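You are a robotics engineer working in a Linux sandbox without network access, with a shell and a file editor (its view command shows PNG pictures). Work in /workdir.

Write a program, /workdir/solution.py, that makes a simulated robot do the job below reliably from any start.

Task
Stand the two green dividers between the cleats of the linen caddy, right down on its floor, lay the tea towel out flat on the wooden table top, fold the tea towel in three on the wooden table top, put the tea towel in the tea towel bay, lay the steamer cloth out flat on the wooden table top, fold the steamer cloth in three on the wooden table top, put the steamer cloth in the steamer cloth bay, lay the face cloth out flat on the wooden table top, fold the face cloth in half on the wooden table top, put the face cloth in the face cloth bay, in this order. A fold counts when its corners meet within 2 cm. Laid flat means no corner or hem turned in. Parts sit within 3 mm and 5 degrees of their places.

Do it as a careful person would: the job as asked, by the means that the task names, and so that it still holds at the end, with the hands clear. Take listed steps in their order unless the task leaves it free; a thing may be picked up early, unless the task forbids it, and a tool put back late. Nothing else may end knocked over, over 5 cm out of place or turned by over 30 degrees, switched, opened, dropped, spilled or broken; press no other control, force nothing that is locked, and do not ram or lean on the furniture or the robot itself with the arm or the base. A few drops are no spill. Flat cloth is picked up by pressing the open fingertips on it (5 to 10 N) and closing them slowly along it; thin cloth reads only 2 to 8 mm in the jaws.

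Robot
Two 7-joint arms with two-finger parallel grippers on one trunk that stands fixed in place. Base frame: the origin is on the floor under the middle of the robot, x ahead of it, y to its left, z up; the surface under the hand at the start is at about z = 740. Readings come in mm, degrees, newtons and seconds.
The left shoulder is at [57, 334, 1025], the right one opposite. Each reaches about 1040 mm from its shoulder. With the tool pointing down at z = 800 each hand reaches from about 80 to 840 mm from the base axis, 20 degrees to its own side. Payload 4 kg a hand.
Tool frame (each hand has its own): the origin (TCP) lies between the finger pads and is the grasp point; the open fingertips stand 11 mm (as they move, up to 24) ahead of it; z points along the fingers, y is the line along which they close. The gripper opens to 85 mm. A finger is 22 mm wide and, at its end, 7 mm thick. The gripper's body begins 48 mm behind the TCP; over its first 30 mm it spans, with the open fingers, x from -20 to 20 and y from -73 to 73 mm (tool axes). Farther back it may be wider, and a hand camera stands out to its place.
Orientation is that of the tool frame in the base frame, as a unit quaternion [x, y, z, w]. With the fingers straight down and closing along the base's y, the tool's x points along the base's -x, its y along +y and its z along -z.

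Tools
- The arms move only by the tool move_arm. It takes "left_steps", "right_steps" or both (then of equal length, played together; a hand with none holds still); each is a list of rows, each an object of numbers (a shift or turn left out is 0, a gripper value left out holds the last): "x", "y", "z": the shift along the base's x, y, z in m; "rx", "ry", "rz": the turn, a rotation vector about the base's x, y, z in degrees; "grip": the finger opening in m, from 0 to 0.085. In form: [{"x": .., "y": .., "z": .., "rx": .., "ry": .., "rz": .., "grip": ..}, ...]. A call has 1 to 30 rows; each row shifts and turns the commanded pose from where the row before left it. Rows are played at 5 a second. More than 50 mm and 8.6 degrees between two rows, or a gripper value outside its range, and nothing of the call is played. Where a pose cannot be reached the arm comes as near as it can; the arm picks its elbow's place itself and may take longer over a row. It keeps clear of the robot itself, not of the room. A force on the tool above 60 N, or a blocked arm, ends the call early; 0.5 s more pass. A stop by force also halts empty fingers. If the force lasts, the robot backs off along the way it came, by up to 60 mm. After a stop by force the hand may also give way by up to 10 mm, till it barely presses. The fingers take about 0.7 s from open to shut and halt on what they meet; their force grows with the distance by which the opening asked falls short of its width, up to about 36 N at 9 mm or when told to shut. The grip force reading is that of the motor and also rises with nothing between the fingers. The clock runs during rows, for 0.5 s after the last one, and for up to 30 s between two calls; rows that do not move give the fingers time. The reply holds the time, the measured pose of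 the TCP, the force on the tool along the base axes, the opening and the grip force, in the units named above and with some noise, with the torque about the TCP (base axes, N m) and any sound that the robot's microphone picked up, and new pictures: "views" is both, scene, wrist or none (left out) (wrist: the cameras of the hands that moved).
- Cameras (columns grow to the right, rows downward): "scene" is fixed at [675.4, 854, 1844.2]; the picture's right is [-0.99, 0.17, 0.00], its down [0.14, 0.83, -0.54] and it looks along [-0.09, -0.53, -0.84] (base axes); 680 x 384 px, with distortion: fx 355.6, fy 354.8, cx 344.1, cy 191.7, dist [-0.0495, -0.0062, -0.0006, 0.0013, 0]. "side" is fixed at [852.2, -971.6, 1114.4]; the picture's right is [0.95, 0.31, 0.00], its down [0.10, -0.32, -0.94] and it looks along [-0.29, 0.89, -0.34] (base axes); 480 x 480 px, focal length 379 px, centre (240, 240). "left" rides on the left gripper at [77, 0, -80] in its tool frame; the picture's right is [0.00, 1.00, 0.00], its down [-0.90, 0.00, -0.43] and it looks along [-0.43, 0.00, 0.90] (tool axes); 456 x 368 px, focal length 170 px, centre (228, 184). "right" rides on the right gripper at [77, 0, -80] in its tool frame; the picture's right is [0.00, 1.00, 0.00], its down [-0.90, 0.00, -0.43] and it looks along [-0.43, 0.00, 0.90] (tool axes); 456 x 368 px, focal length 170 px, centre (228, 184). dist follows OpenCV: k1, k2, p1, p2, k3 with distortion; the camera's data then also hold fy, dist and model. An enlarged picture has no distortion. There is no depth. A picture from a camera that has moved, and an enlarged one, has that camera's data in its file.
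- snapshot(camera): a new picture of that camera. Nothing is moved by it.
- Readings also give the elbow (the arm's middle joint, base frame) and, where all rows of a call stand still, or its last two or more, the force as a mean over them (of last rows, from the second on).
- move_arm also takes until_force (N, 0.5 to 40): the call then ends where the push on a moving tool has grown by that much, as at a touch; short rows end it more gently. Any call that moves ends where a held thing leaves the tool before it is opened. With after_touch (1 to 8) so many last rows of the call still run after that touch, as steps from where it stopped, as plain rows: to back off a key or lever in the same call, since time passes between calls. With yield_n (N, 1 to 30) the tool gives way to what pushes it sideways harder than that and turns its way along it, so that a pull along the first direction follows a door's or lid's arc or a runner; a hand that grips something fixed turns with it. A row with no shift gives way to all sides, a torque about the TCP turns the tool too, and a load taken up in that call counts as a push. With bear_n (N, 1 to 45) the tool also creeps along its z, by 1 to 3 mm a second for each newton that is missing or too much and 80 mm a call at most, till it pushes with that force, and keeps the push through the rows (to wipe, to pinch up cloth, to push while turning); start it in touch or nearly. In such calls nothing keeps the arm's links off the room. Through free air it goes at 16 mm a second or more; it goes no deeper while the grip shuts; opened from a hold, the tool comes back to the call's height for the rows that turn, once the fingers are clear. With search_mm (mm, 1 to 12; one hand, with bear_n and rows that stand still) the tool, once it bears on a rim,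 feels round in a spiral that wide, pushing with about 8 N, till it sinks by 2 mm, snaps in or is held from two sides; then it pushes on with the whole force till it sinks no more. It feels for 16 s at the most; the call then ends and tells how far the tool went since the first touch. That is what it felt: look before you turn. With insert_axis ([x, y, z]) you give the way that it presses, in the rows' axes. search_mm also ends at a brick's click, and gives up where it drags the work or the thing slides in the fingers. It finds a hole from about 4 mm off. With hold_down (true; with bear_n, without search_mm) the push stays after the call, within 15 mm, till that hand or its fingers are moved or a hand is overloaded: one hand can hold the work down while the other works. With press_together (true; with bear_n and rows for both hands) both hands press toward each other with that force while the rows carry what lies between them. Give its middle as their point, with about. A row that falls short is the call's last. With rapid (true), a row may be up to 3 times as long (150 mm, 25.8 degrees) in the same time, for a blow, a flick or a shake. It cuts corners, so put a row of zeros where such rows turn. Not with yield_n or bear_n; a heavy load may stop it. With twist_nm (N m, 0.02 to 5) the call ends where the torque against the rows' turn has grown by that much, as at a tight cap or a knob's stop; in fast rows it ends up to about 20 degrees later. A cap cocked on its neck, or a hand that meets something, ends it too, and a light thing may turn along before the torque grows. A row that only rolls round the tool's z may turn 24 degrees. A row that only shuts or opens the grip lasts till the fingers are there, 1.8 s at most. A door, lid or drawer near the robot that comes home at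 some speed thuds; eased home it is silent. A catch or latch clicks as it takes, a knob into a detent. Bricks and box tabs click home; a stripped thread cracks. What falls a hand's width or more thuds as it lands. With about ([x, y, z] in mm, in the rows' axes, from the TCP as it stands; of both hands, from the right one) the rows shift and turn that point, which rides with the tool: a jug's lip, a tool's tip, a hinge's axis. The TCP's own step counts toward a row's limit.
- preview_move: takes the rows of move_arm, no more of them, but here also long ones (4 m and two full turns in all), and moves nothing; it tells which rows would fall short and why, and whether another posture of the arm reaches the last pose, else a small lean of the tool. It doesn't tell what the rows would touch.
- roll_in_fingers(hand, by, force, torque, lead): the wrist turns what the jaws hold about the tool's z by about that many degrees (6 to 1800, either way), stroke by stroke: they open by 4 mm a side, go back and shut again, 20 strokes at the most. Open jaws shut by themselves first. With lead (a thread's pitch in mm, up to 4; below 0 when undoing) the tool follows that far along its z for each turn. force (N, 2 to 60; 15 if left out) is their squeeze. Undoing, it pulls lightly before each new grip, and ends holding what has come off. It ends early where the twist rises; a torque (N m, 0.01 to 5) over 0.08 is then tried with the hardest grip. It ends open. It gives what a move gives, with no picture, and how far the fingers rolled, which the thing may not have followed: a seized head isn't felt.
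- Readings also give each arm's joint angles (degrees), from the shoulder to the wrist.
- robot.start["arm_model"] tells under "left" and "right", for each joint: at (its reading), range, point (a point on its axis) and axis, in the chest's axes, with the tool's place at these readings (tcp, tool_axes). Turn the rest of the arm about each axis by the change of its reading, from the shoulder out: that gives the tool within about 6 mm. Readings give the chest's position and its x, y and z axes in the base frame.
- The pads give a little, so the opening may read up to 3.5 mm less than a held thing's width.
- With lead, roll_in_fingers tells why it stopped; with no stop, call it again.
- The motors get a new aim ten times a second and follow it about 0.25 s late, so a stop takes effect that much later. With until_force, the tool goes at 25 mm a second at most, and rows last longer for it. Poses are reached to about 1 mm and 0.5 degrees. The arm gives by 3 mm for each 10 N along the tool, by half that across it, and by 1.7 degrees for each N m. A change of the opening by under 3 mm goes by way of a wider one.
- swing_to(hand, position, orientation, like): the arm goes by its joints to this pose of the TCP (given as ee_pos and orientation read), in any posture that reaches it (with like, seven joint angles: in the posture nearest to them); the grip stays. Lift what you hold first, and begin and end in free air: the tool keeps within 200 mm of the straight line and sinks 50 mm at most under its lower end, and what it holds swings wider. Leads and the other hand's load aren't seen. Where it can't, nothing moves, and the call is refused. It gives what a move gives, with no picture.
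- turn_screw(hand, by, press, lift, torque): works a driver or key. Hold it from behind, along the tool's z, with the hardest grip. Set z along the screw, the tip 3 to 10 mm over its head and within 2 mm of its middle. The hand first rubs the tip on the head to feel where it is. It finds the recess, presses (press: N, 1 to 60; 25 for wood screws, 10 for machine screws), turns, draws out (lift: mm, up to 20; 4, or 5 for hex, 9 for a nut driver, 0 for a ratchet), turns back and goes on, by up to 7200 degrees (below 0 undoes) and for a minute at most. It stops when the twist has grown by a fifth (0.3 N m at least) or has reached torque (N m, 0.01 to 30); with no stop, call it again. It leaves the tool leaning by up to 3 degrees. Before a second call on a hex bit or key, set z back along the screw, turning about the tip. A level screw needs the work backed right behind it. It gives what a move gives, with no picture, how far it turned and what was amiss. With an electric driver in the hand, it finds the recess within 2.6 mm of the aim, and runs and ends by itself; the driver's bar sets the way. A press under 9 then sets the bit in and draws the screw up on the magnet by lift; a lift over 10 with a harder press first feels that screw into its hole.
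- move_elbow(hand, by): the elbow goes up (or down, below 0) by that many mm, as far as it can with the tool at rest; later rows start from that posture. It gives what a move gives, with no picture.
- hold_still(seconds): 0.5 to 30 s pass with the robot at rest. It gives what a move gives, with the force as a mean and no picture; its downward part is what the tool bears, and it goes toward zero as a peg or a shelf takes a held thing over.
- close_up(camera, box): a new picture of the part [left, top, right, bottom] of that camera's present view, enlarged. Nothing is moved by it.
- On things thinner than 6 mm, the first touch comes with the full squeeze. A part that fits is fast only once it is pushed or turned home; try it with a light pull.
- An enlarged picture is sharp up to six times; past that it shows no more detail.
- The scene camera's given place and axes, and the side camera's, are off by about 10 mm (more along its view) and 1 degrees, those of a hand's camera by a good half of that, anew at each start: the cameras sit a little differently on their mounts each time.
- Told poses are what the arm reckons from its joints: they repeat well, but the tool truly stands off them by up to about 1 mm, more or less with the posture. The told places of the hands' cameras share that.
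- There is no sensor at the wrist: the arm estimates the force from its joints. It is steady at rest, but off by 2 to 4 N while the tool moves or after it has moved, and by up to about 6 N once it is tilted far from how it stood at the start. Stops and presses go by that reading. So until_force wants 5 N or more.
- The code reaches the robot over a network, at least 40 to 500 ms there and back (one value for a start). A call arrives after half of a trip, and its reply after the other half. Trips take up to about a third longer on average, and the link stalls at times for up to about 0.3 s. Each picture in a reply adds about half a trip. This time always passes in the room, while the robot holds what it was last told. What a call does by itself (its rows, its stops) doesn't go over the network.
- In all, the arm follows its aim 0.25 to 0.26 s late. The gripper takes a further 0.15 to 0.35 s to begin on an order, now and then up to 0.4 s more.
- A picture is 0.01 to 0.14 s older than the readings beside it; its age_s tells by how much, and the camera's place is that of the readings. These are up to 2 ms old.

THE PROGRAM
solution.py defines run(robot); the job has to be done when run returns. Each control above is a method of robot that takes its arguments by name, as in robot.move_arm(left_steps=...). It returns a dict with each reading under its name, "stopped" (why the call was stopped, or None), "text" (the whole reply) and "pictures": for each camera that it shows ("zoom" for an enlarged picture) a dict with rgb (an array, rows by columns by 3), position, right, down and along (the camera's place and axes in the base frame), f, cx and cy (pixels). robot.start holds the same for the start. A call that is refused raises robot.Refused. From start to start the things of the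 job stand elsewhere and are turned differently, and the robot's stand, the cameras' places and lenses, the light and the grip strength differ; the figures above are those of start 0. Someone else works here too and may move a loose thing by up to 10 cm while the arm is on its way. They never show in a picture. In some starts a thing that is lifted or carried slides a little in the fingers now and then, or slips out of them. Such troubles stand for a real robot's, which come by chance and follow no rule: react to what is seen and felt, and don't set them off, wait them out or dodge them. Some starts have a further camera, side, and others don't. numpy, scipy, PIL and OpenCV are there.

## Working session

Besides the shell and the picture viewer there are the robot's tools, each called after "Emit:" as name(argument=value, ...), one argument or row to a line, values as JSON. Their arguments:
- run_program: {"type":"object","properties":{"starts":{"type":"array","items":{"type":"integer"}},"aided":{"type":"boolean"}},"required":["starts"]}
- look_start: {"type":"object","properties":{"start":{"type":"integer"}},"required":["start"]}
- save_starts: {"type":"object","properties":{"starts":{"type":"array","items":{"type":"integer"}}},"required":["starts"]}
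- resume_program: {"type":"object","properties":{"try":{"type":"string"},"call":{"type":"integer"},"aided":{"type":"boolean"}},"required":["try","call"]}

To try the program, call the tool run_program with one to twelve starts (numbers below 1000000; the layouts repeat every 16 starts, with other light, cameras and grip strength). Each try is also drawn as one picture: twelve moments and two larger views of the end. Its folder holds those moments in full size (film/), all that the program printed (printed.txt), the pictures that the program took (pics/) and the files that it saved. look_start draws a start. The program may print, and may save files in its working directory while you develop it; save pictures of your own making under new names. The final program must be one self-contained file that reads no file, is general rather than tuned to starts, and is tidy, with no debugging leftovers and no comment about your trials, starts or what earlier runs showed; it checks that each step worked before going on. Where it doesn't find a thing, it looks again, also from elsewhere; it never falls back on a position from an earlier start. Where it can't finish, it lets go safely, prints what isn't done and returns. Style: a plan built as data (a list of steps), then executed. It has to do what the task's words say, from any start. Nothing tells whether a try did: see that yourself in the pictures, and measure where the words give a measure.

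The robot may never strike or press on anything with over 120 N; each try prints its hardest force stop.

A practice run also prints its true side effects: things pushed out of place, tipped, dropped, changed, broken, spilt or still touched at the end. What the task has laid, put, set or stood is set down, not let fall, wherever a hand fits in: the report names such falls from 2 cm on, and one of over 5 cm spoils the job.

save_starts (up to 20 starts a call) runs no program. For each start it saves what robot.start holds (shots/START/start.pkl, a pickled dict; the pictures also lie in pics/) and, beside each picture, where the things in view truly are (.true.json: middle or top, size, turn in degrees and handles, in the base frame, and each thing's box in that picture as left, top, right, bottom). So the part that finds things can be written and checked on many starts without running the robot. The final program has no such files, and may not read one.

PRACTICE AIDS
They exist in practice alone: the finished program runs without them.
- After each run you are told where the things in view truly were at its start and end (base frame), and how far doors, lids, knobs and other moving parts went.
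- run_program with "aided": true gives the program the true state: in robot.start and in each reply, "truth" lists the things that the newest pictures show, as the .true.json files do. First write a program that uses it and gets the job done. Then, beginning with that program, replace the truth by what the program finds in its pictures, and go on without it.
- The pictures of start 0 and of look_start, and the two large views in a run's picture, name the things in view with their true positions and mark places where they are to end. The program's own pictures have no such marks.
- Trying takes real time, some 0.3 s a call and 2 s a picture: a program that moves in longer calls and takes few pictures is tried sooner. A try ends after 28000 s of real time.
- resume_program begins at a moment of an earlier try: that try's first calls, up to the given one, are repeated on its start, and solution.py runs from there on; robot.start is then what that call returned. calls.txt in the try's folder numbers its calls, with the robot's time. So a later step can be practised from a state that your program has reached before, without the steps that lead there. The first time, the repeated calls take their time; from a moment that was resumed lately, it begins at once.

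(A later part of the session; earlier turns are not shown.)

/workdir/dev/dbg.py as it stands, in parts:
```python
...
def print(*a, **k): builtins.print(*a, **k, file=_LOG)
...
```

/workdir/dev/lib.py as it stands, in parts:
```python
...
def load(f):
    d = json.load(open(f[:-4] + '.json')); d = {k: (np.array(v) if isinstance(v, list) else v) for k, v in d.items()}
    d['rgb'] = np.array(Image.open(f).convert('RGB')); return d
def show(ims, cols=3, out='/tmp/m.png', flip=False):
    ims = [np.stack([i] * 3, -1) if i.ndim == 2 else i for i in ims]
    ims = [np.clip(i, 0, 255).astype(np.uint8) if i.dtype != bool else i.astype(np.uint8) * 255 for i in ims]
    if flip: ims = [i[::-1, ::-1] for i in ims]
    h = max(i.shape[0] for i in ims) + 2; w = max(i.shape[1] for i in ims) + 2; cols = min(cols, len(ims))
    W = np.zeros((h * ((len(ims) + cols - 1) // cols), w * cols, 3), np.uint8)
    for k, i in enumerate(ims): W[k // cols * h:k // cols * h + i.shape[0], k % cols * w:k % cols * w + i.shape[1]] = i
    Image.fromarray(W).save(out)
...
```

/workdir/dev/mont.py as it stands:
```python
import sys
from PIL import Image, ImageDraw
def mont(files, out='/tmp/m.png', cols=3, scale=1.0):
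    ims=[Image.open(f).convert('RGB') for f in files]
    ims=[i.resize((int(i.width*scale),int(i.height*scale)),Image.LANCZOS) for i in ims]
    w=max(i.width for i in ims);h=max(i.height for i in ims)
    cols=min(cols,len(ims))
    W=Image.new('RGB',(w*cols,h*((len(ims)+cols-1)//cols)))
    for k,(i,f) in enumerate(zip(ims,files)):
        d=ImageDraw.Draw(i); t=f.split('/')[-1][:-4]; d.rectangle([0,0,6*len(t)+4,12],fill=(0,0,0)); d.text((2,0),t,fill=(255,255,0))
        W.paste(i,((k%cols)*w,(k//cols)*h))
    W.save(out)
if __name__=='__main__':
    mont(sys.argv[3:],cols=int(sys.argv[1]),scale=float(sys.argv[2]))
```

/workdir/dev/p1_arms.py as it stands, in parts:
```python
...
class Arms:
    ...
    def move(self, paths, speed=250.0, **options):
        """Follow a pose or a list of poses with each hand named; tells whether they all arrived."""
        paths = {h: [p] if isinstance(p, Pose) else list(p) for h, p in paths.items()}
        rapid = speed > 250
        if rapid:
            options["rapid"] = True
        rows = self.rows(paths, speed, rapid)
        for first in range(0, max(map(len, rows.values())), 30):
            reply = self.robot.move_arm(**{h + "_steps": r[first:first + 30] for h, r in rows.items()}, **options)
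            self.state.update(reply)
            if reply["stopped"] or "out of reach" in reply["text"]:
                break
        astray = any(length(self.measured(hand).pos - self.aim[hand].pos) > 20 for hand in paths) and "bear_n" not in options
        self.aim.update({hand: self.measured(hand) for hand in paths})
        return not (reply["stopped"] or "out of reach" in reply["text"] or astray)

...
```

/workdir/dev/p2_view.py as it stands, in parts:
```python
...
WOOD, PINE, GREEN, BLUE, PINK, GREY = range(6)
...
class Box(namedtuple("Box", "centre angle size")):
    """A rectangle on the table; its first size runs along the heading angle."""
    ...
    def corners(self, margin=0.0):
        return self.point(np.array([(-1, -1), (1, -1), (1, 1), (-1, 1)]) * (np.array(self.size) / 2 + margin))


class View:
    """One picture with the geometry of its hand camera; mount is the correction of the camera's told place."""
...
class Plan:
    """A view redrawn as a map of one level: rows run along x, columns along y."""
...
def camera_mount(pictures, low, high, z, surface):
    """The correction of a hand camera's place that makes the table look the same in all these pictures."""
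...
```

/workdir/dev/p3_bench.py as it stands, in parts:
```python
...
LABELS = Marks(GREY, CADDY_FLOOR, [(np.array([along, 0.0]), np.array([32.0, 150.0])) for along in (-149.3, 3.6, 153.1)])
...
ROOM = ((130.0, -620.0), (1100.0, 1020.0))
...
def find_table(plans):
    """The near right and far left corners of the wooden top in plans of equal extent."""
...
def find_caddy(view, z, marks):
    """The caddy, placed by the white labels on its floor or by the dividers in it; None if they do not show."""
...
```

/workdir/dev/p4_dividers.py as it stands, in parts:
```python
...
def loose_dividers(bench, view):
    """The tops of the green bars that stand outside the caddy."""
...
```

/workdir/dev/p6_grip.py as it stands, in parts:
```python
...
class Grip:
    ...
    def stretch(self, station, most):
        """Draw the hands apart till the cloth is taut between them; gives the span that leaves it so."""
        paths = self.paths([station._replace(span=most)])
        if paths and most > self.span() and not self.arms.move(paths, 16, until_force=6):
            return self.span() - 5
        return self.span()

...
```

```bash
cd /workdir && for k in 22 30; do echo == $k; grep -E "until_force|TROUBLE|DONE|STOP" runs/023_start$k/log.txt | grep -v STOP | sed -e 's/ j\[.*//; s/real=[0-9]* //; s/move_arm//; s/until_force//' | sed -n 3,42p | cut -c1-120; done
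```

```text
== 22
  #36 t=56.5  6 {'': 7} R [610.3, -52.6, 786.6] F[-0.3, 1.9, 0.9] o26.0/0
  #43 t=68.4  11 {'': 14} R [633.5, -258.4, 823.6] F[2.7, 0.2, 0.2] o12.1/28
  #44 t=70.4  7 {'': 14} R [649.3, -256.7, 818.6] F[-0.4, 1.5, 2.9] o12.1/29
  #45 t=72.3  8 {'': 14} R [649.8, -257.9, 811.1] F[-0.5, 0.0, 1.2] o12.1/29
  #48 t=79.0  6 {'': 9} R [611.4, -52.4, 787.0] F[-1.7, 0.6, 6.5] o12.1/29
TROUBLE Trouble 81 stand a divider between the far cleats the divider did not go down between the cleats
  #65 t=100.0  6 {'': 7} R [612.0, -52.5, 786.7] F[-0.8, 1.2, 1.4] o26.4/0
  #70 t=109.6  11 {'': 14} R [632.2, -259.0, 824.5] F[1.4, 0.2, 0.5] o12.1/29
  #71 t=111.6  7 {'': 14} R [649.7, -256.4, 818.3] F[-1.1, 2.8, 1.0] o12.1/29
  #72 t=113.2  7 {'': 14} R [649.2, -257.5, 811.6] F[-0.1, 0.7, 2.1] o12.1/29
  #75 t=120.0  6 {'': 9} R [612.1, -51.8, 787.6] F[-1.0, 1.6, 5.9] o12.1/28
TROUBLE Trouble 122 stand a divider between the far cleats the divider did not go down between the cleats
  #93 t=140.8  6 {'': 7} R [612.9, -52.7, 787.8] F[-0.1, 0.8, 2.2] o25.7/0
  #101 t=153.4  11 {'': 14} R [632.9, -258.3, 824.1] F[2.1, 0.6, 0.0] o12.1/29
  #102 t=155.3  7 {'': 14} R [650.2, -257.9, 818.6] F[-0.5, -0.5, 2.9] o12.1/29
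  #103 t=157.2  8 {'': 14} R [650.2, -257.7, 811.5] F[0.3, 0.9, 1.8] o12.1/29
  #106 t=163.8  9 {'': 9} R [615.3, -46.8, 810.0] F[0.5, 0.0, -1.0] o12.1/29
TROUBLE Trouble 166 stand a divider between the far cleats the divider did not go down between the cleats
  #123 t=183.4  6 {'': 7} R [606.1, -32.1, 808.6] F[-1.2, -0.6, 1.2] o26.4/0
TROUBLE Trouble 185 stand a divider between the far cleats the fingers missed the divider
  #141 t=203.5  6 {'': 7} R [612.4, -30.0, 808.7] F[0.5, 0.2, 1.7] o26.4/0
TROUBLE Trouble 205 stand a divider between the far cleats the fingers missed the divider
TROUBLE Trouble 222 stand a divider between the far cleats no loose divider is to be found
  #175 t=240.0  6 {'': 7} R [613.8, -31.2, 808.6] F[-0.3, 0.5, 2.5] o26.4/0
TROUBLE Trouble 241 stand a divider between the far cleats the fingers missed the divider
  #192 t=258.6  6 {'': 7} R [607.6, -31.5, 808.9] F[0.0, -0.3, 0.6] o25.7/0
TROUBLE Trouble 260 stand a divider between the far cleats the fingers missed the divider
== 30
  #29 t=62.7  6 {'': 7} R [514.3, -4.0, 788.2] F[1.5, -2.7, 2.5] o26.0/0
  #34 t=73.8  11 {'': 14} R [634.2, -257.7, 825.7] F[3.1, -1.4, 1.0] o12.0/32
  #35 t=75.8  6 {'': 14} R [646.9, -257.6, 818.2] F[0.8, 0.2, 0.7] o12.0/32
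  #36 t=78.1  7 {'': 14} R [649.6, -257.9, 794.0] F[-2.8, -2.0, 6.0] o12.0/32
DONE 82 stand a divider between the far cleats
  #52 t=100.6  6 {'': 7} R [584.1, -50.2, 787.9] F[1.0, -0.9, 2.7] o26.0/0
TROUBLE Trouble 108 stand a divider between the near cleats the divider did not go down between the cleats
  #69 t=126.7  6 {'': 7} R [586.4, -47.0, 788.5] F[0.0, -0.7, 2.0] o25.5/0
  #76 t=140.1  11 {'': 14} R [501.1, -255.3, 825.9] F[1.7, -2.1, 2.0] o12.0/32
  #77 t=142.2  6 {'': 14} R [514.7, -255.8, 817.2] F[1.9, -0.3, 0.5] o12.0/33
  #78 t=144.4  7 {'': 14} R [515.5, -255.6, 793.6] F[0.0, -1.7, 5.7] o12.0/32
DONE 149 stand a divider between the near cleats
  #157 t=322.3  8 {'': 6} L [321.3, 276.3, 1124.1] F[-0.3, -2.2, -0.4] o3.2/28
TROUBLE Undone 364 lay the tea towel out flat the cloth could not be carried: it slipped or was out of reach
  #208 t=429.8  23 {'': 6} L [321.2, 207.8, 1132.0] F[-1.0, -4.4, -0.7] o2.1/21
  #225 t=464.6  23 {'': 6} L [321.7, 205.5, 1124.1] F[0.2, -4.2, 0.2] o2.1/32
TROUBLE Trouble 500 lay the tea towel out flat the fingers missed the tea towel
  #258 t=526.6  27 {'': 6} L [324.0, 197.6, 1126.2] F[0.6, -0.9, 0.4] o3.2/32
TROUBLE Trouble 566 lay the tea towel out flat the fingers missed the tea towel
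TROUBLE Undone 635 lay the tea towel out flat the cloth could not be carried: it slipped or was out of reach
  #351 t=731.4  7 {'': 6} L [322.1, 275.3, 1124.4] F[0.0, -4.6, -1.8] o2.3/30
  #400 t=844.6  23 {'': 6} L [321.8, 215.2, 1131.8] F[0.1, -5.9, 0.0] o4.8/32
  #419 t=881.2  27 {'': 6} L [768.3, 204.1, 1125.6] F[-0.1, -2.0, -0.2] o2.3/29
  #436 t=918.4  23 {'': 6} L [765.2, 261.1, 1133.1] F[0.0, -3.4, 0.1] o2.1/32
```

```bash
cd /workdir && sed -n '/#17 /,/#50 /p' runs/023_start22/log.txt | sed -e 's/real=[0-9]* //; s/move_arm//; s/until_force//' | cut -c1-150; ls runs/023_start22 runs/023_start22/pics | head -60; cat shots/6/*scene*.true.json 2>/dev/null | head -c 100; ls shots/6 shots/6/pics
```

```text
  #17 t=38.1  22  R [590.0, -329.1, 991.2] F[0.6, -0.1, 0.6] o85.2/0 j[-8, 33, -6, 72, -4, 76, 94]
  #20 t=42.2  14  R [572.8, 41.1, 1064.7] F[0.2, 0.0, -0.6] o85.2/0 j[45, 39, 14, 48, -2, 84, -35]
  #22 t=44.2  6  R [631.2, 46.5, 950.5] F[1.2, 0.5, -0.3] o85.2/0 j[36, 48, 5, 53, -4, 68, -1]
  #24 t=45.8  4  R [594.7, 27.6, 950.2] F[0.1, 1.9, -1.0] o85.2/0 j[37, 41, 5, 66, -3, 61, -2]
  #26 t=47.3  4  R [629.3, 47.6, 949.8] F[0.1, 0.6, 0.8] o85.2/0 j[36, 47, 5, 53, -3, 68, -2]
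  #28 t=48.9  4  R [561.0, 7.2, 950.7] F[0.8, 0.0, 0.6] o85.2/0 j[37, 36, 5, 75, -2, 57, -2]
  #30 t=50.9  6  R [584.6, -51.6, 950.7] F[0.5, 1.1, -1.0] o85.2/0 j[39, 36, 14, 76, -4, 58, -25]
  #33 t=53.6  4  R [610.8, -52.1, 819.7] F[0.2, 0.7, 0.0] o26.0/0 j[32, 54, 12, 64, -10, 63, -19]
  #34 t=54.6  2  R [611.0, -52.1, 815.1] F[-0.1, 0.9, 0.6] o26.0/0 j[32, 54, 11, 64, -10, 63, -19]
  #36 t=56.5  6 {'': 7} R [610.3, -52.6, 786.6] F[-0.3, 1.9, 0.9] o26.0/0 j[32, 56, 11, 66, -11, 59, -19]
  #37 t=57.5  2  R [611.3, -52.3, 787.8] F[-0.7, 3.1, -0.5] o26.0/0 j[32, 56, 11, 66, -11, 60, -19]
  #38 t=58.5  2  R [611.0, -51.8, 788.2] F[-0.3, 2.0, -0.6] o26.0/0 j[32, 56, 11, 66, -11, 59, -19]
  #39 t=59.5  2  R [610.8, -52.0, 787.0] F[-0.2, 2.1, 0.2] o26.0/0 j[32, 56, 11, 66, -11, 59, -19]
  #40 t=61.3  2  R [609.8, -51.6, 787.3] F[0.1, 1.2, 0.1] o12.1/29 j[32, 56, 11, 66, -11, 59, -19]
  #41 t=64.7  14  R [637.5, -260.4, 843.5] F[1.3, 0.9, -1.0] o12.1/29 j[5, 38, -7, 97, 21, 27, 63]
  #42 t=65.6  2  R [637.2, -260.0, 843.0] F[0.0, 1.4, -1.3] o12.1/29 j[5, 38, -7, 98, 22, 26, 63]
  #43 t=68.4  11 {'': 14} R [633.5, -258.4, 823.6] F[2.7, 0.2, 0.2] o12.1/28 j[4, 40, -8, 99, 21, 23, 63]
  #44 t=70.4  7 {'': 14} R [649.3, -256.7, 818.6] F[-0.4, 1.5, 2.9] o12.1/29 j[0, 52, -15, 70, 14, 60, 73]
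  #45 t=72.3  8 {'': 14} R [649.8, -257.9, 811.1] F[-0.5, 0.0, 1.2] o12.1/29 j[-1, 53, -16, 70, 14, 59, 74]
     STOP stopped in row 6 (right hand): the force on the tool changed by as much as was asked; the commanded pose now l
  #46 t=74.1  6  R [651.3, -258.9, 848.9] F[1.7, 1.1, -2.4] o12.1/29 j[-2, 50, -17, 68, 13, 64, 75]
  #47 t=77.2  12  R [610.4, -51.9, 812.2] F[1.2, 0.9, -1.7] o12.1/29 j[29, 54, 6, 64, -5, 62, -22]
  #48 t=79.0  6 {'': 9} R [611.4, -52.4, 787.0] F[-1.7, 0.6, 6.5] o12.1/29 j[29, 56, 6, 66, -5, 58, -22]
  #49 t=81.4  3  R [611.0, -52.9, 855.3] F[0.9, 1.0, -1.9] o30.4/0 j[29, 51, 6, 62, -5, 67, -23]
TROUBLE Trouble 81 stand a divider between the far cleats the divider did not go down between the cleats
stand a divider between the far cleats: the divider did not go down between the cleats
  #50 t=84.8  14  R [583.5, -323.5, 988.3] F[-1.0, 0.2, 0.0] o85.2/0 j[-16, 34, -21, 74, 4, 74, 87]
runs/023_start22:
calls.txt
film
film.png
log.txt
pics
printed.txt
solution.py

runs/023_start22/pics:
000_left.json
000_left.png
000_right.json
000_right.png
000_scene.json
000_scene.png
000_side.json
000_side.png
005_left.json
005_left.png
006_right.json
006_right.png
008_left.json
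008_left.png
009_right.json
009_right.png
012_left.json
012_left.png
013_right.json
013_right.png
015_left.json
015_left.png
016_right.json
016_right.png
023_right.json
023_right.png
024_right.json
024_right.png
026_right.json
026_right.png
029_right.json
029_right.png
031_right.json
031_right.png
033_right.json
033_right.png
035_right.json
035_right.png
038_right.json
038_right.png
039_zoom.json
039_zoom.png
042_right.json
042_right.png
063_right.json
063_right.png
064_right.json
064_right.png
066_right.json
066_right.png
shots/6:
pics
start.pkl

shots/6/pics:
000_left.json
000_left.png
000_left.true.json
000_right.json
000_right.png
000_right.true.json
000_scene.json
000_scene.png
000_scene.true.json
000_side.json
000_side.png
000_side.true.json
```

```bash
cd /workdir && python3 dev/mont.py 3 1.0 runs/023_start22/pics/024_right.png runs/023_start22/pics/026_right.png runs/023_start22/pics/035_right.png runs/023_start22/pics/038_right.png runs/023_start22/pics/039_zoom.png runs/023_start22/pics/042_right.png; python3 - <<'E'
import json
for k in range(16):
    t=json.load(open('/workdir/shots/%d/pics/000_scene.true.json'%k))
    t=t if isinstance(t,list) else t.get('things',t)
    print(k,[ (x['name'][:7], [round(v) for v in (x.get('middle') or x.get('top'))[:2]], round(x.get('turn',x.get('turn_deg',0)) or 0)) for x in t if 'divider' in x['name'] or x['name']=='linen caddy'])
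E
```

```text
Traceback (most recent call last):
  File "<stdin>", line 5, in <module>
TypeError: 'NoneType' object is not subscriptable
```

View /tmp/m.png

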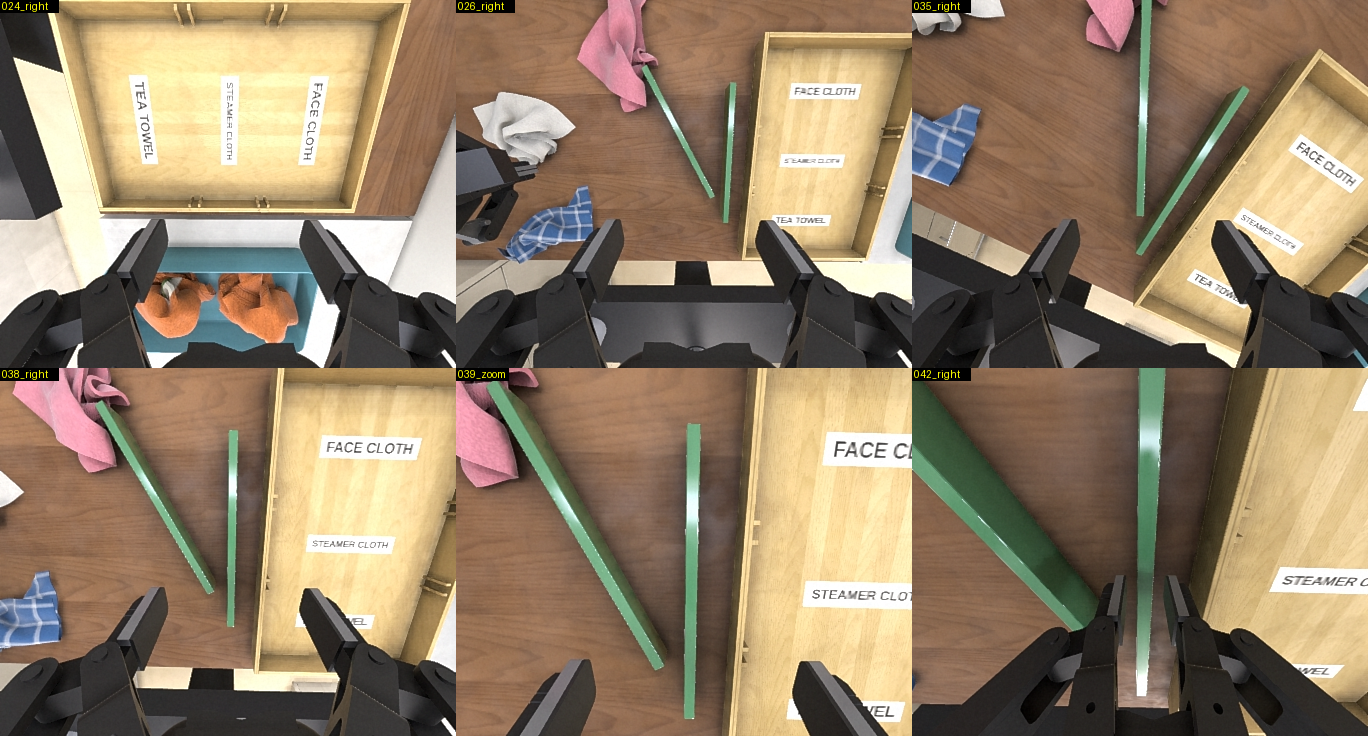

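```bash
cd /workdir && python3 - <<'E'
import json
t=json.load(open('/workdir/shots/6/pics/000_scene.true.json'))
t=t if isinstance(t,list) else t.get('things',t)
for x in t:
    if 'divider' in x['name'] or 'caddy' in x['name']: print(x)
E
cat runs/023_start22/printed.txt | head -30; sed -n 1,12p runs/023_start22/calls.txt | cut -c1-200
```

```text
{'name': 'caddy divider', 'centre': [638.0, 50.0, 761.0], 'size': [298.0, 12.0, 43.0], 'yaw': 29.0, 'tilt': 0, 'foot_top_z': [740.0, 783.0], 'box': [341, 159, 425, 198]}
{'name': 'caddy divider', 'centre': [594.0, -53.0, 761.0], 'size': [298.0, 12.0, 43.0], 'yaw': 1.0, 'tilt': 0, 'foot_top_z': [740.0, 783.0], 'box': [319, 196, 419, 212]}
{'name': 'linen caddy', 'centre': [585.0, -260.0, 762.0], 'size': [316.0, 481.0, 45.0], 'yaw': -90.0, 'tilt': 0, 'foot_top_z': [740.0, 785.0], 'box': [262, 208, 459, 332]}
s!!!!!!!!
1 6.9 s swing_to
2 15.5 s swing_to
3 15.6 s snapshot
4 15.8 s snapshot
5 19.1 s move_arm
6 19.2 s snapshot
7 19.3 s snapshot
8 22.5 s move_arm
9 22.6 s snapshot
10 22.8 s snapshot
11 25.8 s move_arm
12 25.9 s snapshot
```

```bash
cd /workdir && cat dev/lib.py | head -60; cat runs/023_start22/pics/038_right.json | head -c 600; ls runs/023_start25/pics | tr '\n' ' ' | sed 's/[0-9]*_[a-z]*.json //g' | cut -c1-900
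```

```text
import pickle, json, glob, os, sys
from PIL import Image
for _f in sorted(glob.glob('/workdir/dev/p[0-9]*_*.py')): exec(compile(open(_f).read(), _f, 'exec'))
def load(f):
    d = json.load(open(f[:-4] + '.json')); d = {k: (np.array(v) if isinstance(v, list) else v) for k, v in d.items()}
    d['rgb'] = np.array(Image.open(f).convert('RGB')); return d
def show(ims, cols=3, out='/tmp/m.png', flip=False):
    ims = [np.stack([i] * 3, -1) if i.ndim == 2 else i for i in ims]
    ims = [np.clip(i, 0, 255).astype(np.uint8) if i.dtype != bool else i.astype(np.uint8) * 255 for i in ims]
    if flip: ims = [i[::-1, ::-1] for i in ims]
    h = max(i.shape[0] for i in ims) + 2; w = max(i.shape[1] for i in ims) + 2; cols = min(cols, len(ims))
    W = np.zeros((h * ((len(ims) + cols - 1) // cols), w * cols, 3), np.uint8)
    for k, i in enumerate(ims): W[k // cols * h:k // cols * h + i.shape[0], k % cols * w:k % cols * w + i.shape[1]] = i
    Image.fromarray(W).save(out)
def V(*a): return np.array(a, float)
{"position": [642.7, -50.7, 1044.2], "right": [0.018, -0.9998, -0.003], "down": [-0.9725, -0.0182, 0.2323], "along": [-0.2323, -0.0013, -0.9727], "f": 170.2, "cx": 228.0, "cy": 184.0, "age_s": 0.026}000_left.png 000_right.png 000_scene.png 000_side.png 005_left.png 006_right.png 008_left.png 009_right.png 012_left.png 013_right.png 015_left.png 016_right.png 023_right.png 024_right.png 026_right.png 029_right.png 030_zoom.png 033_right.png 049_right.png 051_right.png 052_right.png 055_right.png 057_right.png 059_right.png 062_right.png 063_right.png 065_right.png 068_right.png 070_right.png 073_right.png 074_right.png 076_right.png 079_right.png 081_right.png 084_right.png 085_right.png 087_right.png 090_right.png 092_right.png 095_right.png 096_right.png 098_right.png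 101_right.png 103_right.png 105_right.png 106_right.png 109_right.png 111_right.png 113_right.png 116_right.png 117_right.png 119_right.png 121_right.png 124_right.png 126_right.png 127_right.png 129_right.png 132_right.png 134_right.png 
```

```bash
cd /workdir && cat > dev/dv.py <<'E'
exec(open('/workdir/dev/lib.py').read())
class B: pass
def bench_of(run):
    cache = '/tmp/bench_%s.pkl' % run
    b = B(); b.z = 740.0
    files = sorted(glob.glob('/workdir/runs/%s/pics/*_right.png' % run))[1:]
    if os.path.exists(cache): b.mount, b.low, b.high, c = pickle.load(open(cache, 'rb')); b.caddy = Box(*c); return b, files
    pics = [load(f) for f in files[:5]]
    b.low, b.high = find_table([Plan(View(load(f), np.zeros(6)), *ROOM, 740., 4.0) for f in sorted(glob.glob('/workdir/runs/%s/pics/*_left.png' % run))[1:2] + files[:1]])
    caddy = find_caddy(View(pics[0], np.zeros(6)), 740., LABELS); floor = caddy.corners(20)
    b.mount = camera_mount(pics[:4], floor.min(0), floor.max(0), 746., (PINE, GREY))
    b.caddy = find_caddy(View(load(files[5]), b.mount), 740., LABELS) or find_caddy(View(pics[4], b.mount), 740., LABELS)
    pickle.dump((b.mount, b.low, b.high, tuple(b.caddy)), open(cache, 'wb'))
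    return b, files
def truth(k):
    t = json.load(open('/workdir/shots/%d/pics/000_scene.true.json' % (k % 16))); t = t if isinstance(t, list) else t.get('things', t)
    return [(x['centre'][:2], x['yaw']) for x in t if 'divider' in x['name']], [(x['centre'][:2], x['yaw']) for x in t if x['name'] == 'linen caddy']
if __name__ == '__main__':
    for k in range(16): print(k, truth(k))
    b, files = bench_of('023_start22')
    print(b.mount, b.caddy)
    for f in files[6:12]:
        print(f[-13:], [(np.round(t.centre), t.angle) for t in loose_dividers(b, View(load(f), b.mount))])
    v = View(load(files[11]), b.mount)
    plan = Plan(v, (b.low[0] - 60, b.caddy.centre[1]), b.high, 783., 2.0)
    cl = plan.classes
    pal = np.array([(120, 70, 40), (230, 200, 100), (0, 200, 0), (0, 0, 255), (255, 100, 150), (200, 200, 200), (0, 0, 0)])
    show([cv2.resize(plan.rgb[40:330, 50:260], None, fx=2, fy=2), cv2.resize(np.uint8(pal[cl])[40:330, 50:260], None, fx=2, fy=2, interpolation=0)], flip=True)
E
python3 dev/dv.py
```

```text
0 ([([584.0, 6.0], 3.0), ([542.0, -59.0], -1.0)], [([584.0, -260.0], -90.0)])
1 ([([426.0, 251.0], -7.0), ([562.0, 132.0], 7.0)], [([534.0, -110.0], -90.0)])
2 ([([420.0, 173.0], 34.0), ([408.0, 49.0], 4.0)], [([485.0, -160.0], -90.0)])
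3 ([([476.0, 71.0], 150.0), ([514.0, -41.0], 2.0)], [([585.0, -260.0], -90.0)])
4 ([([580.0, 105.0], 67.0), ([509.0, -76.0], 1.0)], [])
5 ([([547.0, 46.0], -5.0), ([498.0, -22.0], -3.0)], [([534.0, -210.0], -90.0)])
6 ([([638.0, 50.0], 29.0), ([594.0, -53.0], 1.0)], [([585.0, -260.0], -90.0)])
7 ([([504.0, 109.0], -173.0), ([558.0, -17.0], -5.0)], [([584.0, -260.0], -90.0)])
8 ([([606.0, 52.0], 1.0), ([589.0, -37.0], -17.0)], [([584.0, -260.0], -90.0)])
9 ([([559.0, 160.0], -16.0), ([578.0, 41.0], 4.0)], [([584.0, -160.0], -90.0)])
10 ([([467.0, 26.0], 18.0), ([410.0, -64.0], -6.0)], [([484.0, -260.0], -90.0)])
11 ([([557.0, 190.0], 170.0), ([445.0, 60.0], -4.0)], [([484.0, -160.0], -90.0)])
12 ([([499.0, 235.0], -41.0), ([514.0, 47.0], 6.0)], [([585.0, -160.0], -90.0)])
13 ([([454.0, 80.0], 8.0), ([485.0, -13.0], -6.0)], [([535.0, -210.0], -90.0)])
14 ([([515.0, -4.0], -176.0), ([586.0, -50.0], 0.0)], [([584.0, -260.0], -90.0)])
15 ([([436.0, 73.0], -10.0), ([492.0, -73.0], -1.0)], [([534.0, -260.0], -90.0)])
[-4.63721457  0.02731293  6.66626445 -0.70430033  0.12470012 -0.55267949] Box(centre=array([ 582.90231002, -259.12216999]), angle=np.float64(0.15958137317624252), size=(481.0, 316.0))
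026_right.png [(array([638.,  50.]), 29), (array([613., -51.]), 1)]
029_right.png [(array([636.,  51.]), 30), (array([605., -48.]), 4)]
031_right.png [(array([638.,  52.]), 30), (array([608., -51.]), 2)]
033_right.png [(array([603.,  32.]), 30), (array([604., -46.]), 5)]
035_right.png [(array([593., -52.]), 1), (array([630.,  47.]), 29)]
038_right.png [(array([640.,  48.]), 30), (array([610., -53.]), 2)]
```

View /tmp/m.png

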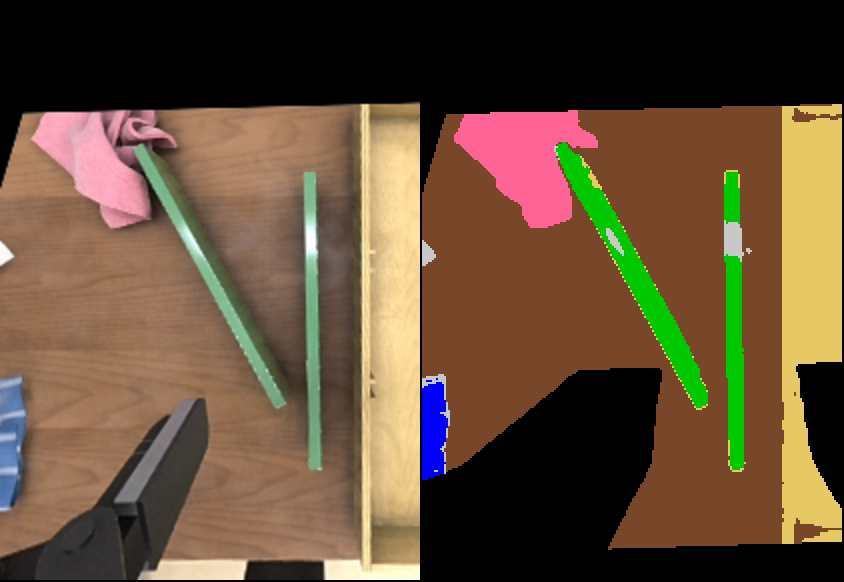

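```bash
cd /workdir && cat > /tmp/t.py <<'E'
exec(open('/workdir/dev/dv.py').read().split("if __name__")[0])
ims=[]
for run, sel in (('023_start25', (9,10,11,12,13,14)), ('023_start28', (8,9,10,11,12,13)), ('023_start20', (6,7,8,9,10,11,12,13,14))):
    b, files = bench_of(run); print(run, truth(int(run[-2:])), b.caddy)
    for k in sel:
        f = files[k]
        print(f[-13:], np.round(load(f)['position']), [(np.round(t.centre), t.angle) for t in loose_dividers(b, View(load(f), b.mount))])
        if k in sel[-3:]: ims.append(load(f)['rgb'])
show(ims)
E
python3 /tmp/t.py; grep -E "until_force|TROUBLE|DONE" runs/023_start20/log.txt | sed -e 's/ j\[.*//; s/real=[0-9]* //; s/move_arm//; s/until_force//' | sed -n 3,18p | cut -c1-120
```

```text
023_start25 ([([559.0, 160.0], -16.0), ([578.0, 41.0], 4.0)], [([584.0, -160.0], -90.0)]) Box(centre=array([ 585.11159816, -160.00349545]), angle=np.float64(-0.09423639560811811), size=(481.0, 316.0))
049_right.png [ 585. -160. 1078.] []
051_right.png [ 583. -160. 1079.] []
052_right.png [ 583. -160. 1079.] []
055_right.png [ 633.  141. 1158.] []
057_right.png [ 568.  289. 1159.] []
059_right.png [ 721.  146. 1159.] []
023_start28 ([([499.0, 235.0], -41.0), ([514.0, 47.0], 6.0)], [([585.0, -160.0], -90.0)]) Box(centre=array([ 584.46323551, -159.8080069 ]), angle=np.float64(-0.035927085012615614), size=(481.0, 316.0))
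032_right.png [ 458.  270. 1044.] [(array([498., 235.]), 139)]
037_right.png [435. 279. 894.] [(array([488., 244.]), 139)]
052_right.png [ 584. -160. 1080.] []
054_right.png [ 581. -159. 1079.] []
055_right.png [ 581. -159. 1078.] []
058_right.png [ 631.  142. 1159.] []
023_start20 ([([580.0, 105.0], 67.0), ([509.0, -76.0], 1.0)], []) Box(centre=array([ 586.24712801, -261.32803326]), angle=np.float64(-0.6468319433645919), size=(481.0, 316.0))
026_right.png [ 638.   39. 1159.] [(array([583., 104.]), 67)]
029_right.png [ 604.  151. 1042.] [(array([582., 108.]), 66), (array([494., -63.]), 172)]
036_right.png [612. 174. 895.] [(array([584., 112.]), 66)]
052_right.png [ 585. -262. 1078.] []
054_right.png [ 585. -261. 1078.] []
055_right.png [ 585. -261. 1078.] []
058_right.png [ 639.   38. 1158.] []
060_right.png [ 603.  219. 1158.] [(array([559., -62.]), 1)]
063_right.png [ 611.  -63. 1044.] [(array([504., -78.]), 0)]
  #30 t=54.0  6 {'': 7} R [580.8, 104.6, 786.4] F[-0.3, -0.4, -0.1] o26.4/0
  #37 t=65.8  12 {'': 14} R [637.5, -260.5, 823.4] F[2.8, 0.0, -1.2] o12.0/30
  #38 t=67.6  6 {'': 14} R [650.9, -261.3, 817.5] F[0.5, 0.0, 0.7] o12.0/29
  #39 t=69.6  7 {'': 14} R [652.2, -260.8, 793.1] F[-5.2, 0.1, 5.7] o12.0/30
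DONE 74 stand a divider between the far cleats
  #58 t=92.2  6 {'': 7} R [510.4, -77.5, 803.3] F[-0.1, -0.3, 0.8] o25.6/0
TROUBLE Trouble 93 stand a divider between the near cleats the fingers missed the divider
  #77 t=114.5  6 {'': 7} R [511.3, -76.7, 799.7] F[0.4, 1.5, 0.3] o25.6/0
TROUBLE Trouble 116 stand a divider between the near cleats the fingers missed the divider
  #95 t=135.8  6 {'': 7} R [510.6, -76.7, 787.5] F[0.1, 2.4, 2.4] o25.2/0
  #100 t=145.7  12 {'': 14} R [504.9, -259.3, 823.7] F[3.0, -2.4, -2.1] o12.0/30
  #101 t=147.7  7 {'': 14} R [520.1, -259.1, 817.4] F[0.8, 0.0, -0.6] o12.0/30
  #102 t=149.7  7 {'': 14} R [519.9, -258.9, 791.5] F[-2.9, -0.4, 2.1] o12.4/30
DONE 154 stand a divider between the near cleats
TROUBLE Trouble 268 lay the tea towel out flat the fingers missed the tea towel
  #182 t=292.3  11 {'': 6} L [764.8, 261.3, 1126.0] F[-2.7, -3.8, -0.2] o2.8/29
```

View /tmp/m.png

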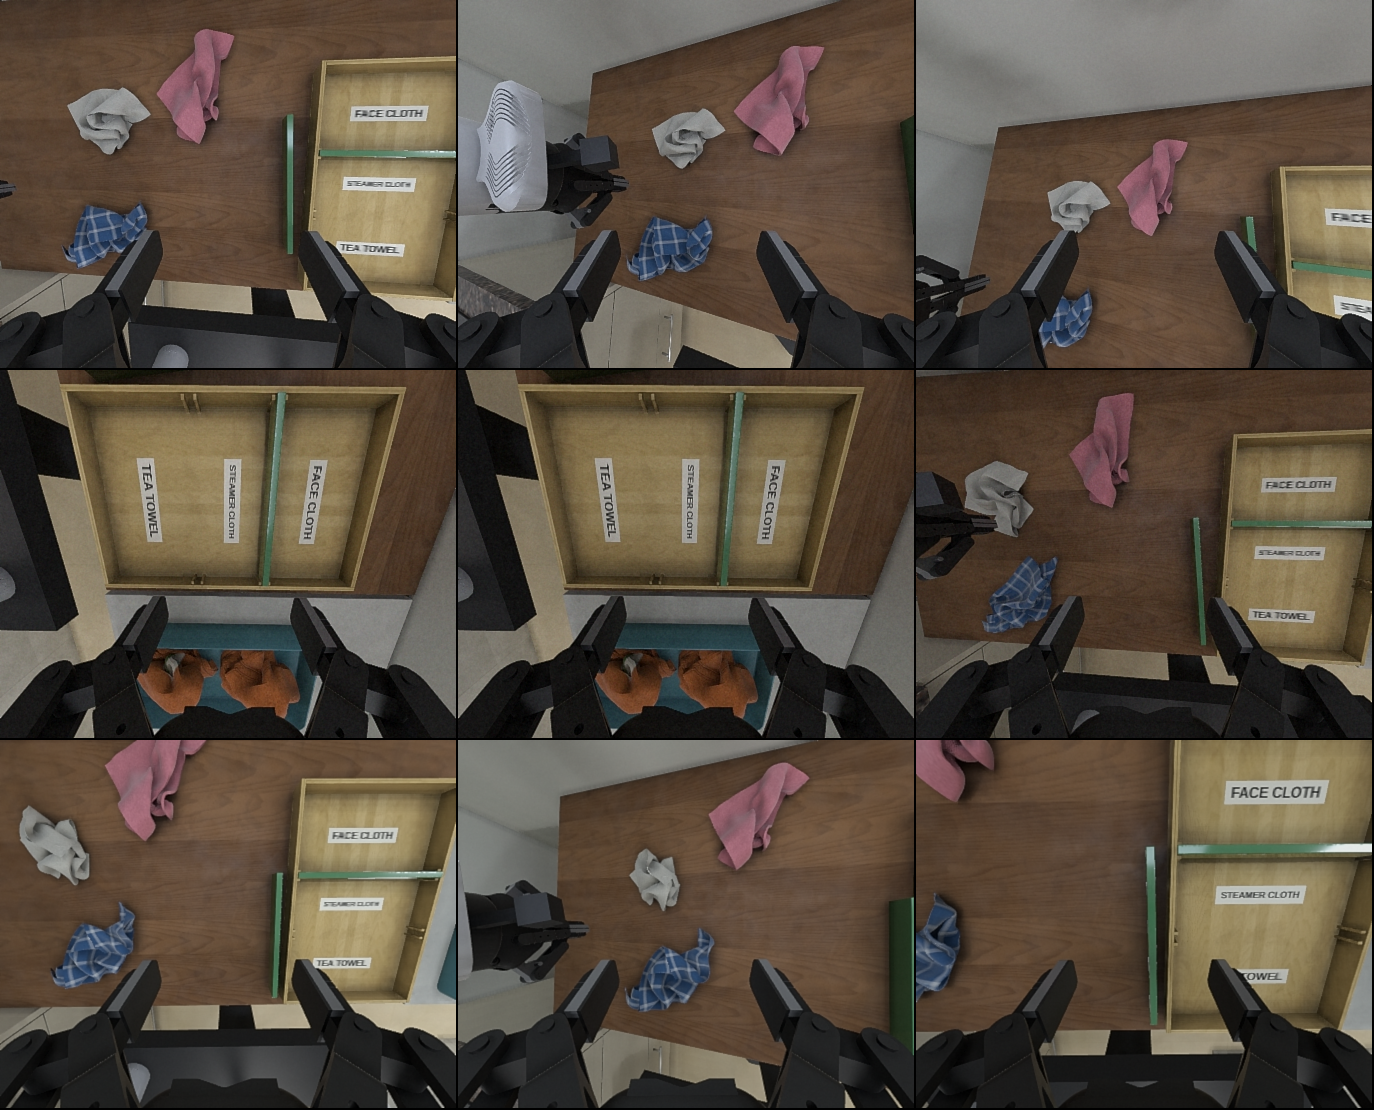

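```bash
cd /workdir && sed -n '/#52 /,/#60 /p' runs/023_start30/log.txt | sed -e 's/real=[0-9]* //; s/move_arm//; s/until_force//' | cut -c1-230; grep -h -A1 -B1 "! " runs/023_start*/log.txt | grep "! " | sed -e 's/[0-9.]\+/N/g' | cut -c1-150 | sort | uniq -c | sort -rn | head; grep -h "STOP" runs/023_start*/log.txt | sed -e 's/[0-9.]\+/N/g' | cut -c1-150 | sort | uniq -c | sort -rn | head
```

```text
  #52 t=100.6  6 {'': 7} R [584.1, -50.2, 787.9] F[1.0, -0.9, 2.7] o26.0/0 j[25, 54, -6, 71, 5, 56, -31]
  #53 t=101.8  2  R [585.2, -50.0, 788.5] F[-0.8, -0.6, 1.5] o26.0/0 j[25, 54, -6, 71, 5, 56, -31]
  #54 t=103.5  2  R [585.0, -50.1, 788.6] F[-0.5, -1.8, 1.3] o12.0/32 j[25, 53, -6, 72, 6, 55, -32]
  #55 t=105.6  14  R [562.6, -108.4, 850.3] F[0.6, 0.0, 1.7] o0.0/26 j[21, 42, -10, 83, 16, 54, -12]
     STOP stopped in row 7 (right hand): the held thing left the tool; the commanded pose is now the measured one
  #56 t=107.7  3  R [561.8, -107.7, 920.5] F[0.2, -1.9, 0.6] o29.9/0 j[21, 37, -11, 78, 14, 64, -10]
TROUBLE Trouble 108 stand a divider between the near cleats the divider did not go down between the cleats
stand a divider between the near cleats: the divider did not go down between the cleats
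  #57 t=110.5  10  R [579.8, -321.1, 989.5] F[0.6, -3.0, 4.5] o85.1/0 j[-23, 36, -36, 74, 13, 75, 80]
  #60 t=115.7  14  R [569.5, 44.2, 1066.4] F[0.5, -0.7, 0.5] o85.1/0 j[36, 40, -9, 46, 14, 85, -43]
      4      ! left hand out of reach, approached as far as the arm can: row N (row N: joint N at its end (N is at the shoulder); short by N mm and N degrees)
     39      STOP stopped in row N (left hand): the force on the tool changed by as much as was asked; the commanded pose now li
     36      STOP stopped in row N (right hand): the force on the tool changed by as much as was asked; the commanded pose now l
      9      STOP stopped in row N (left hand): the held thing left the tool; the commanded pose is now the measured one
      5      STOP stopped in row N (left hand): the force on the tool changed by as much as was asked; the commanded pose now l
      4      STOP stopped in row N (right hand): the held thing left the tool; the commanded pose is now the measured one
      3      STOP stopped in row N (right hand): the force on the tool changed by as much as was asked; the commanded pose now 
```

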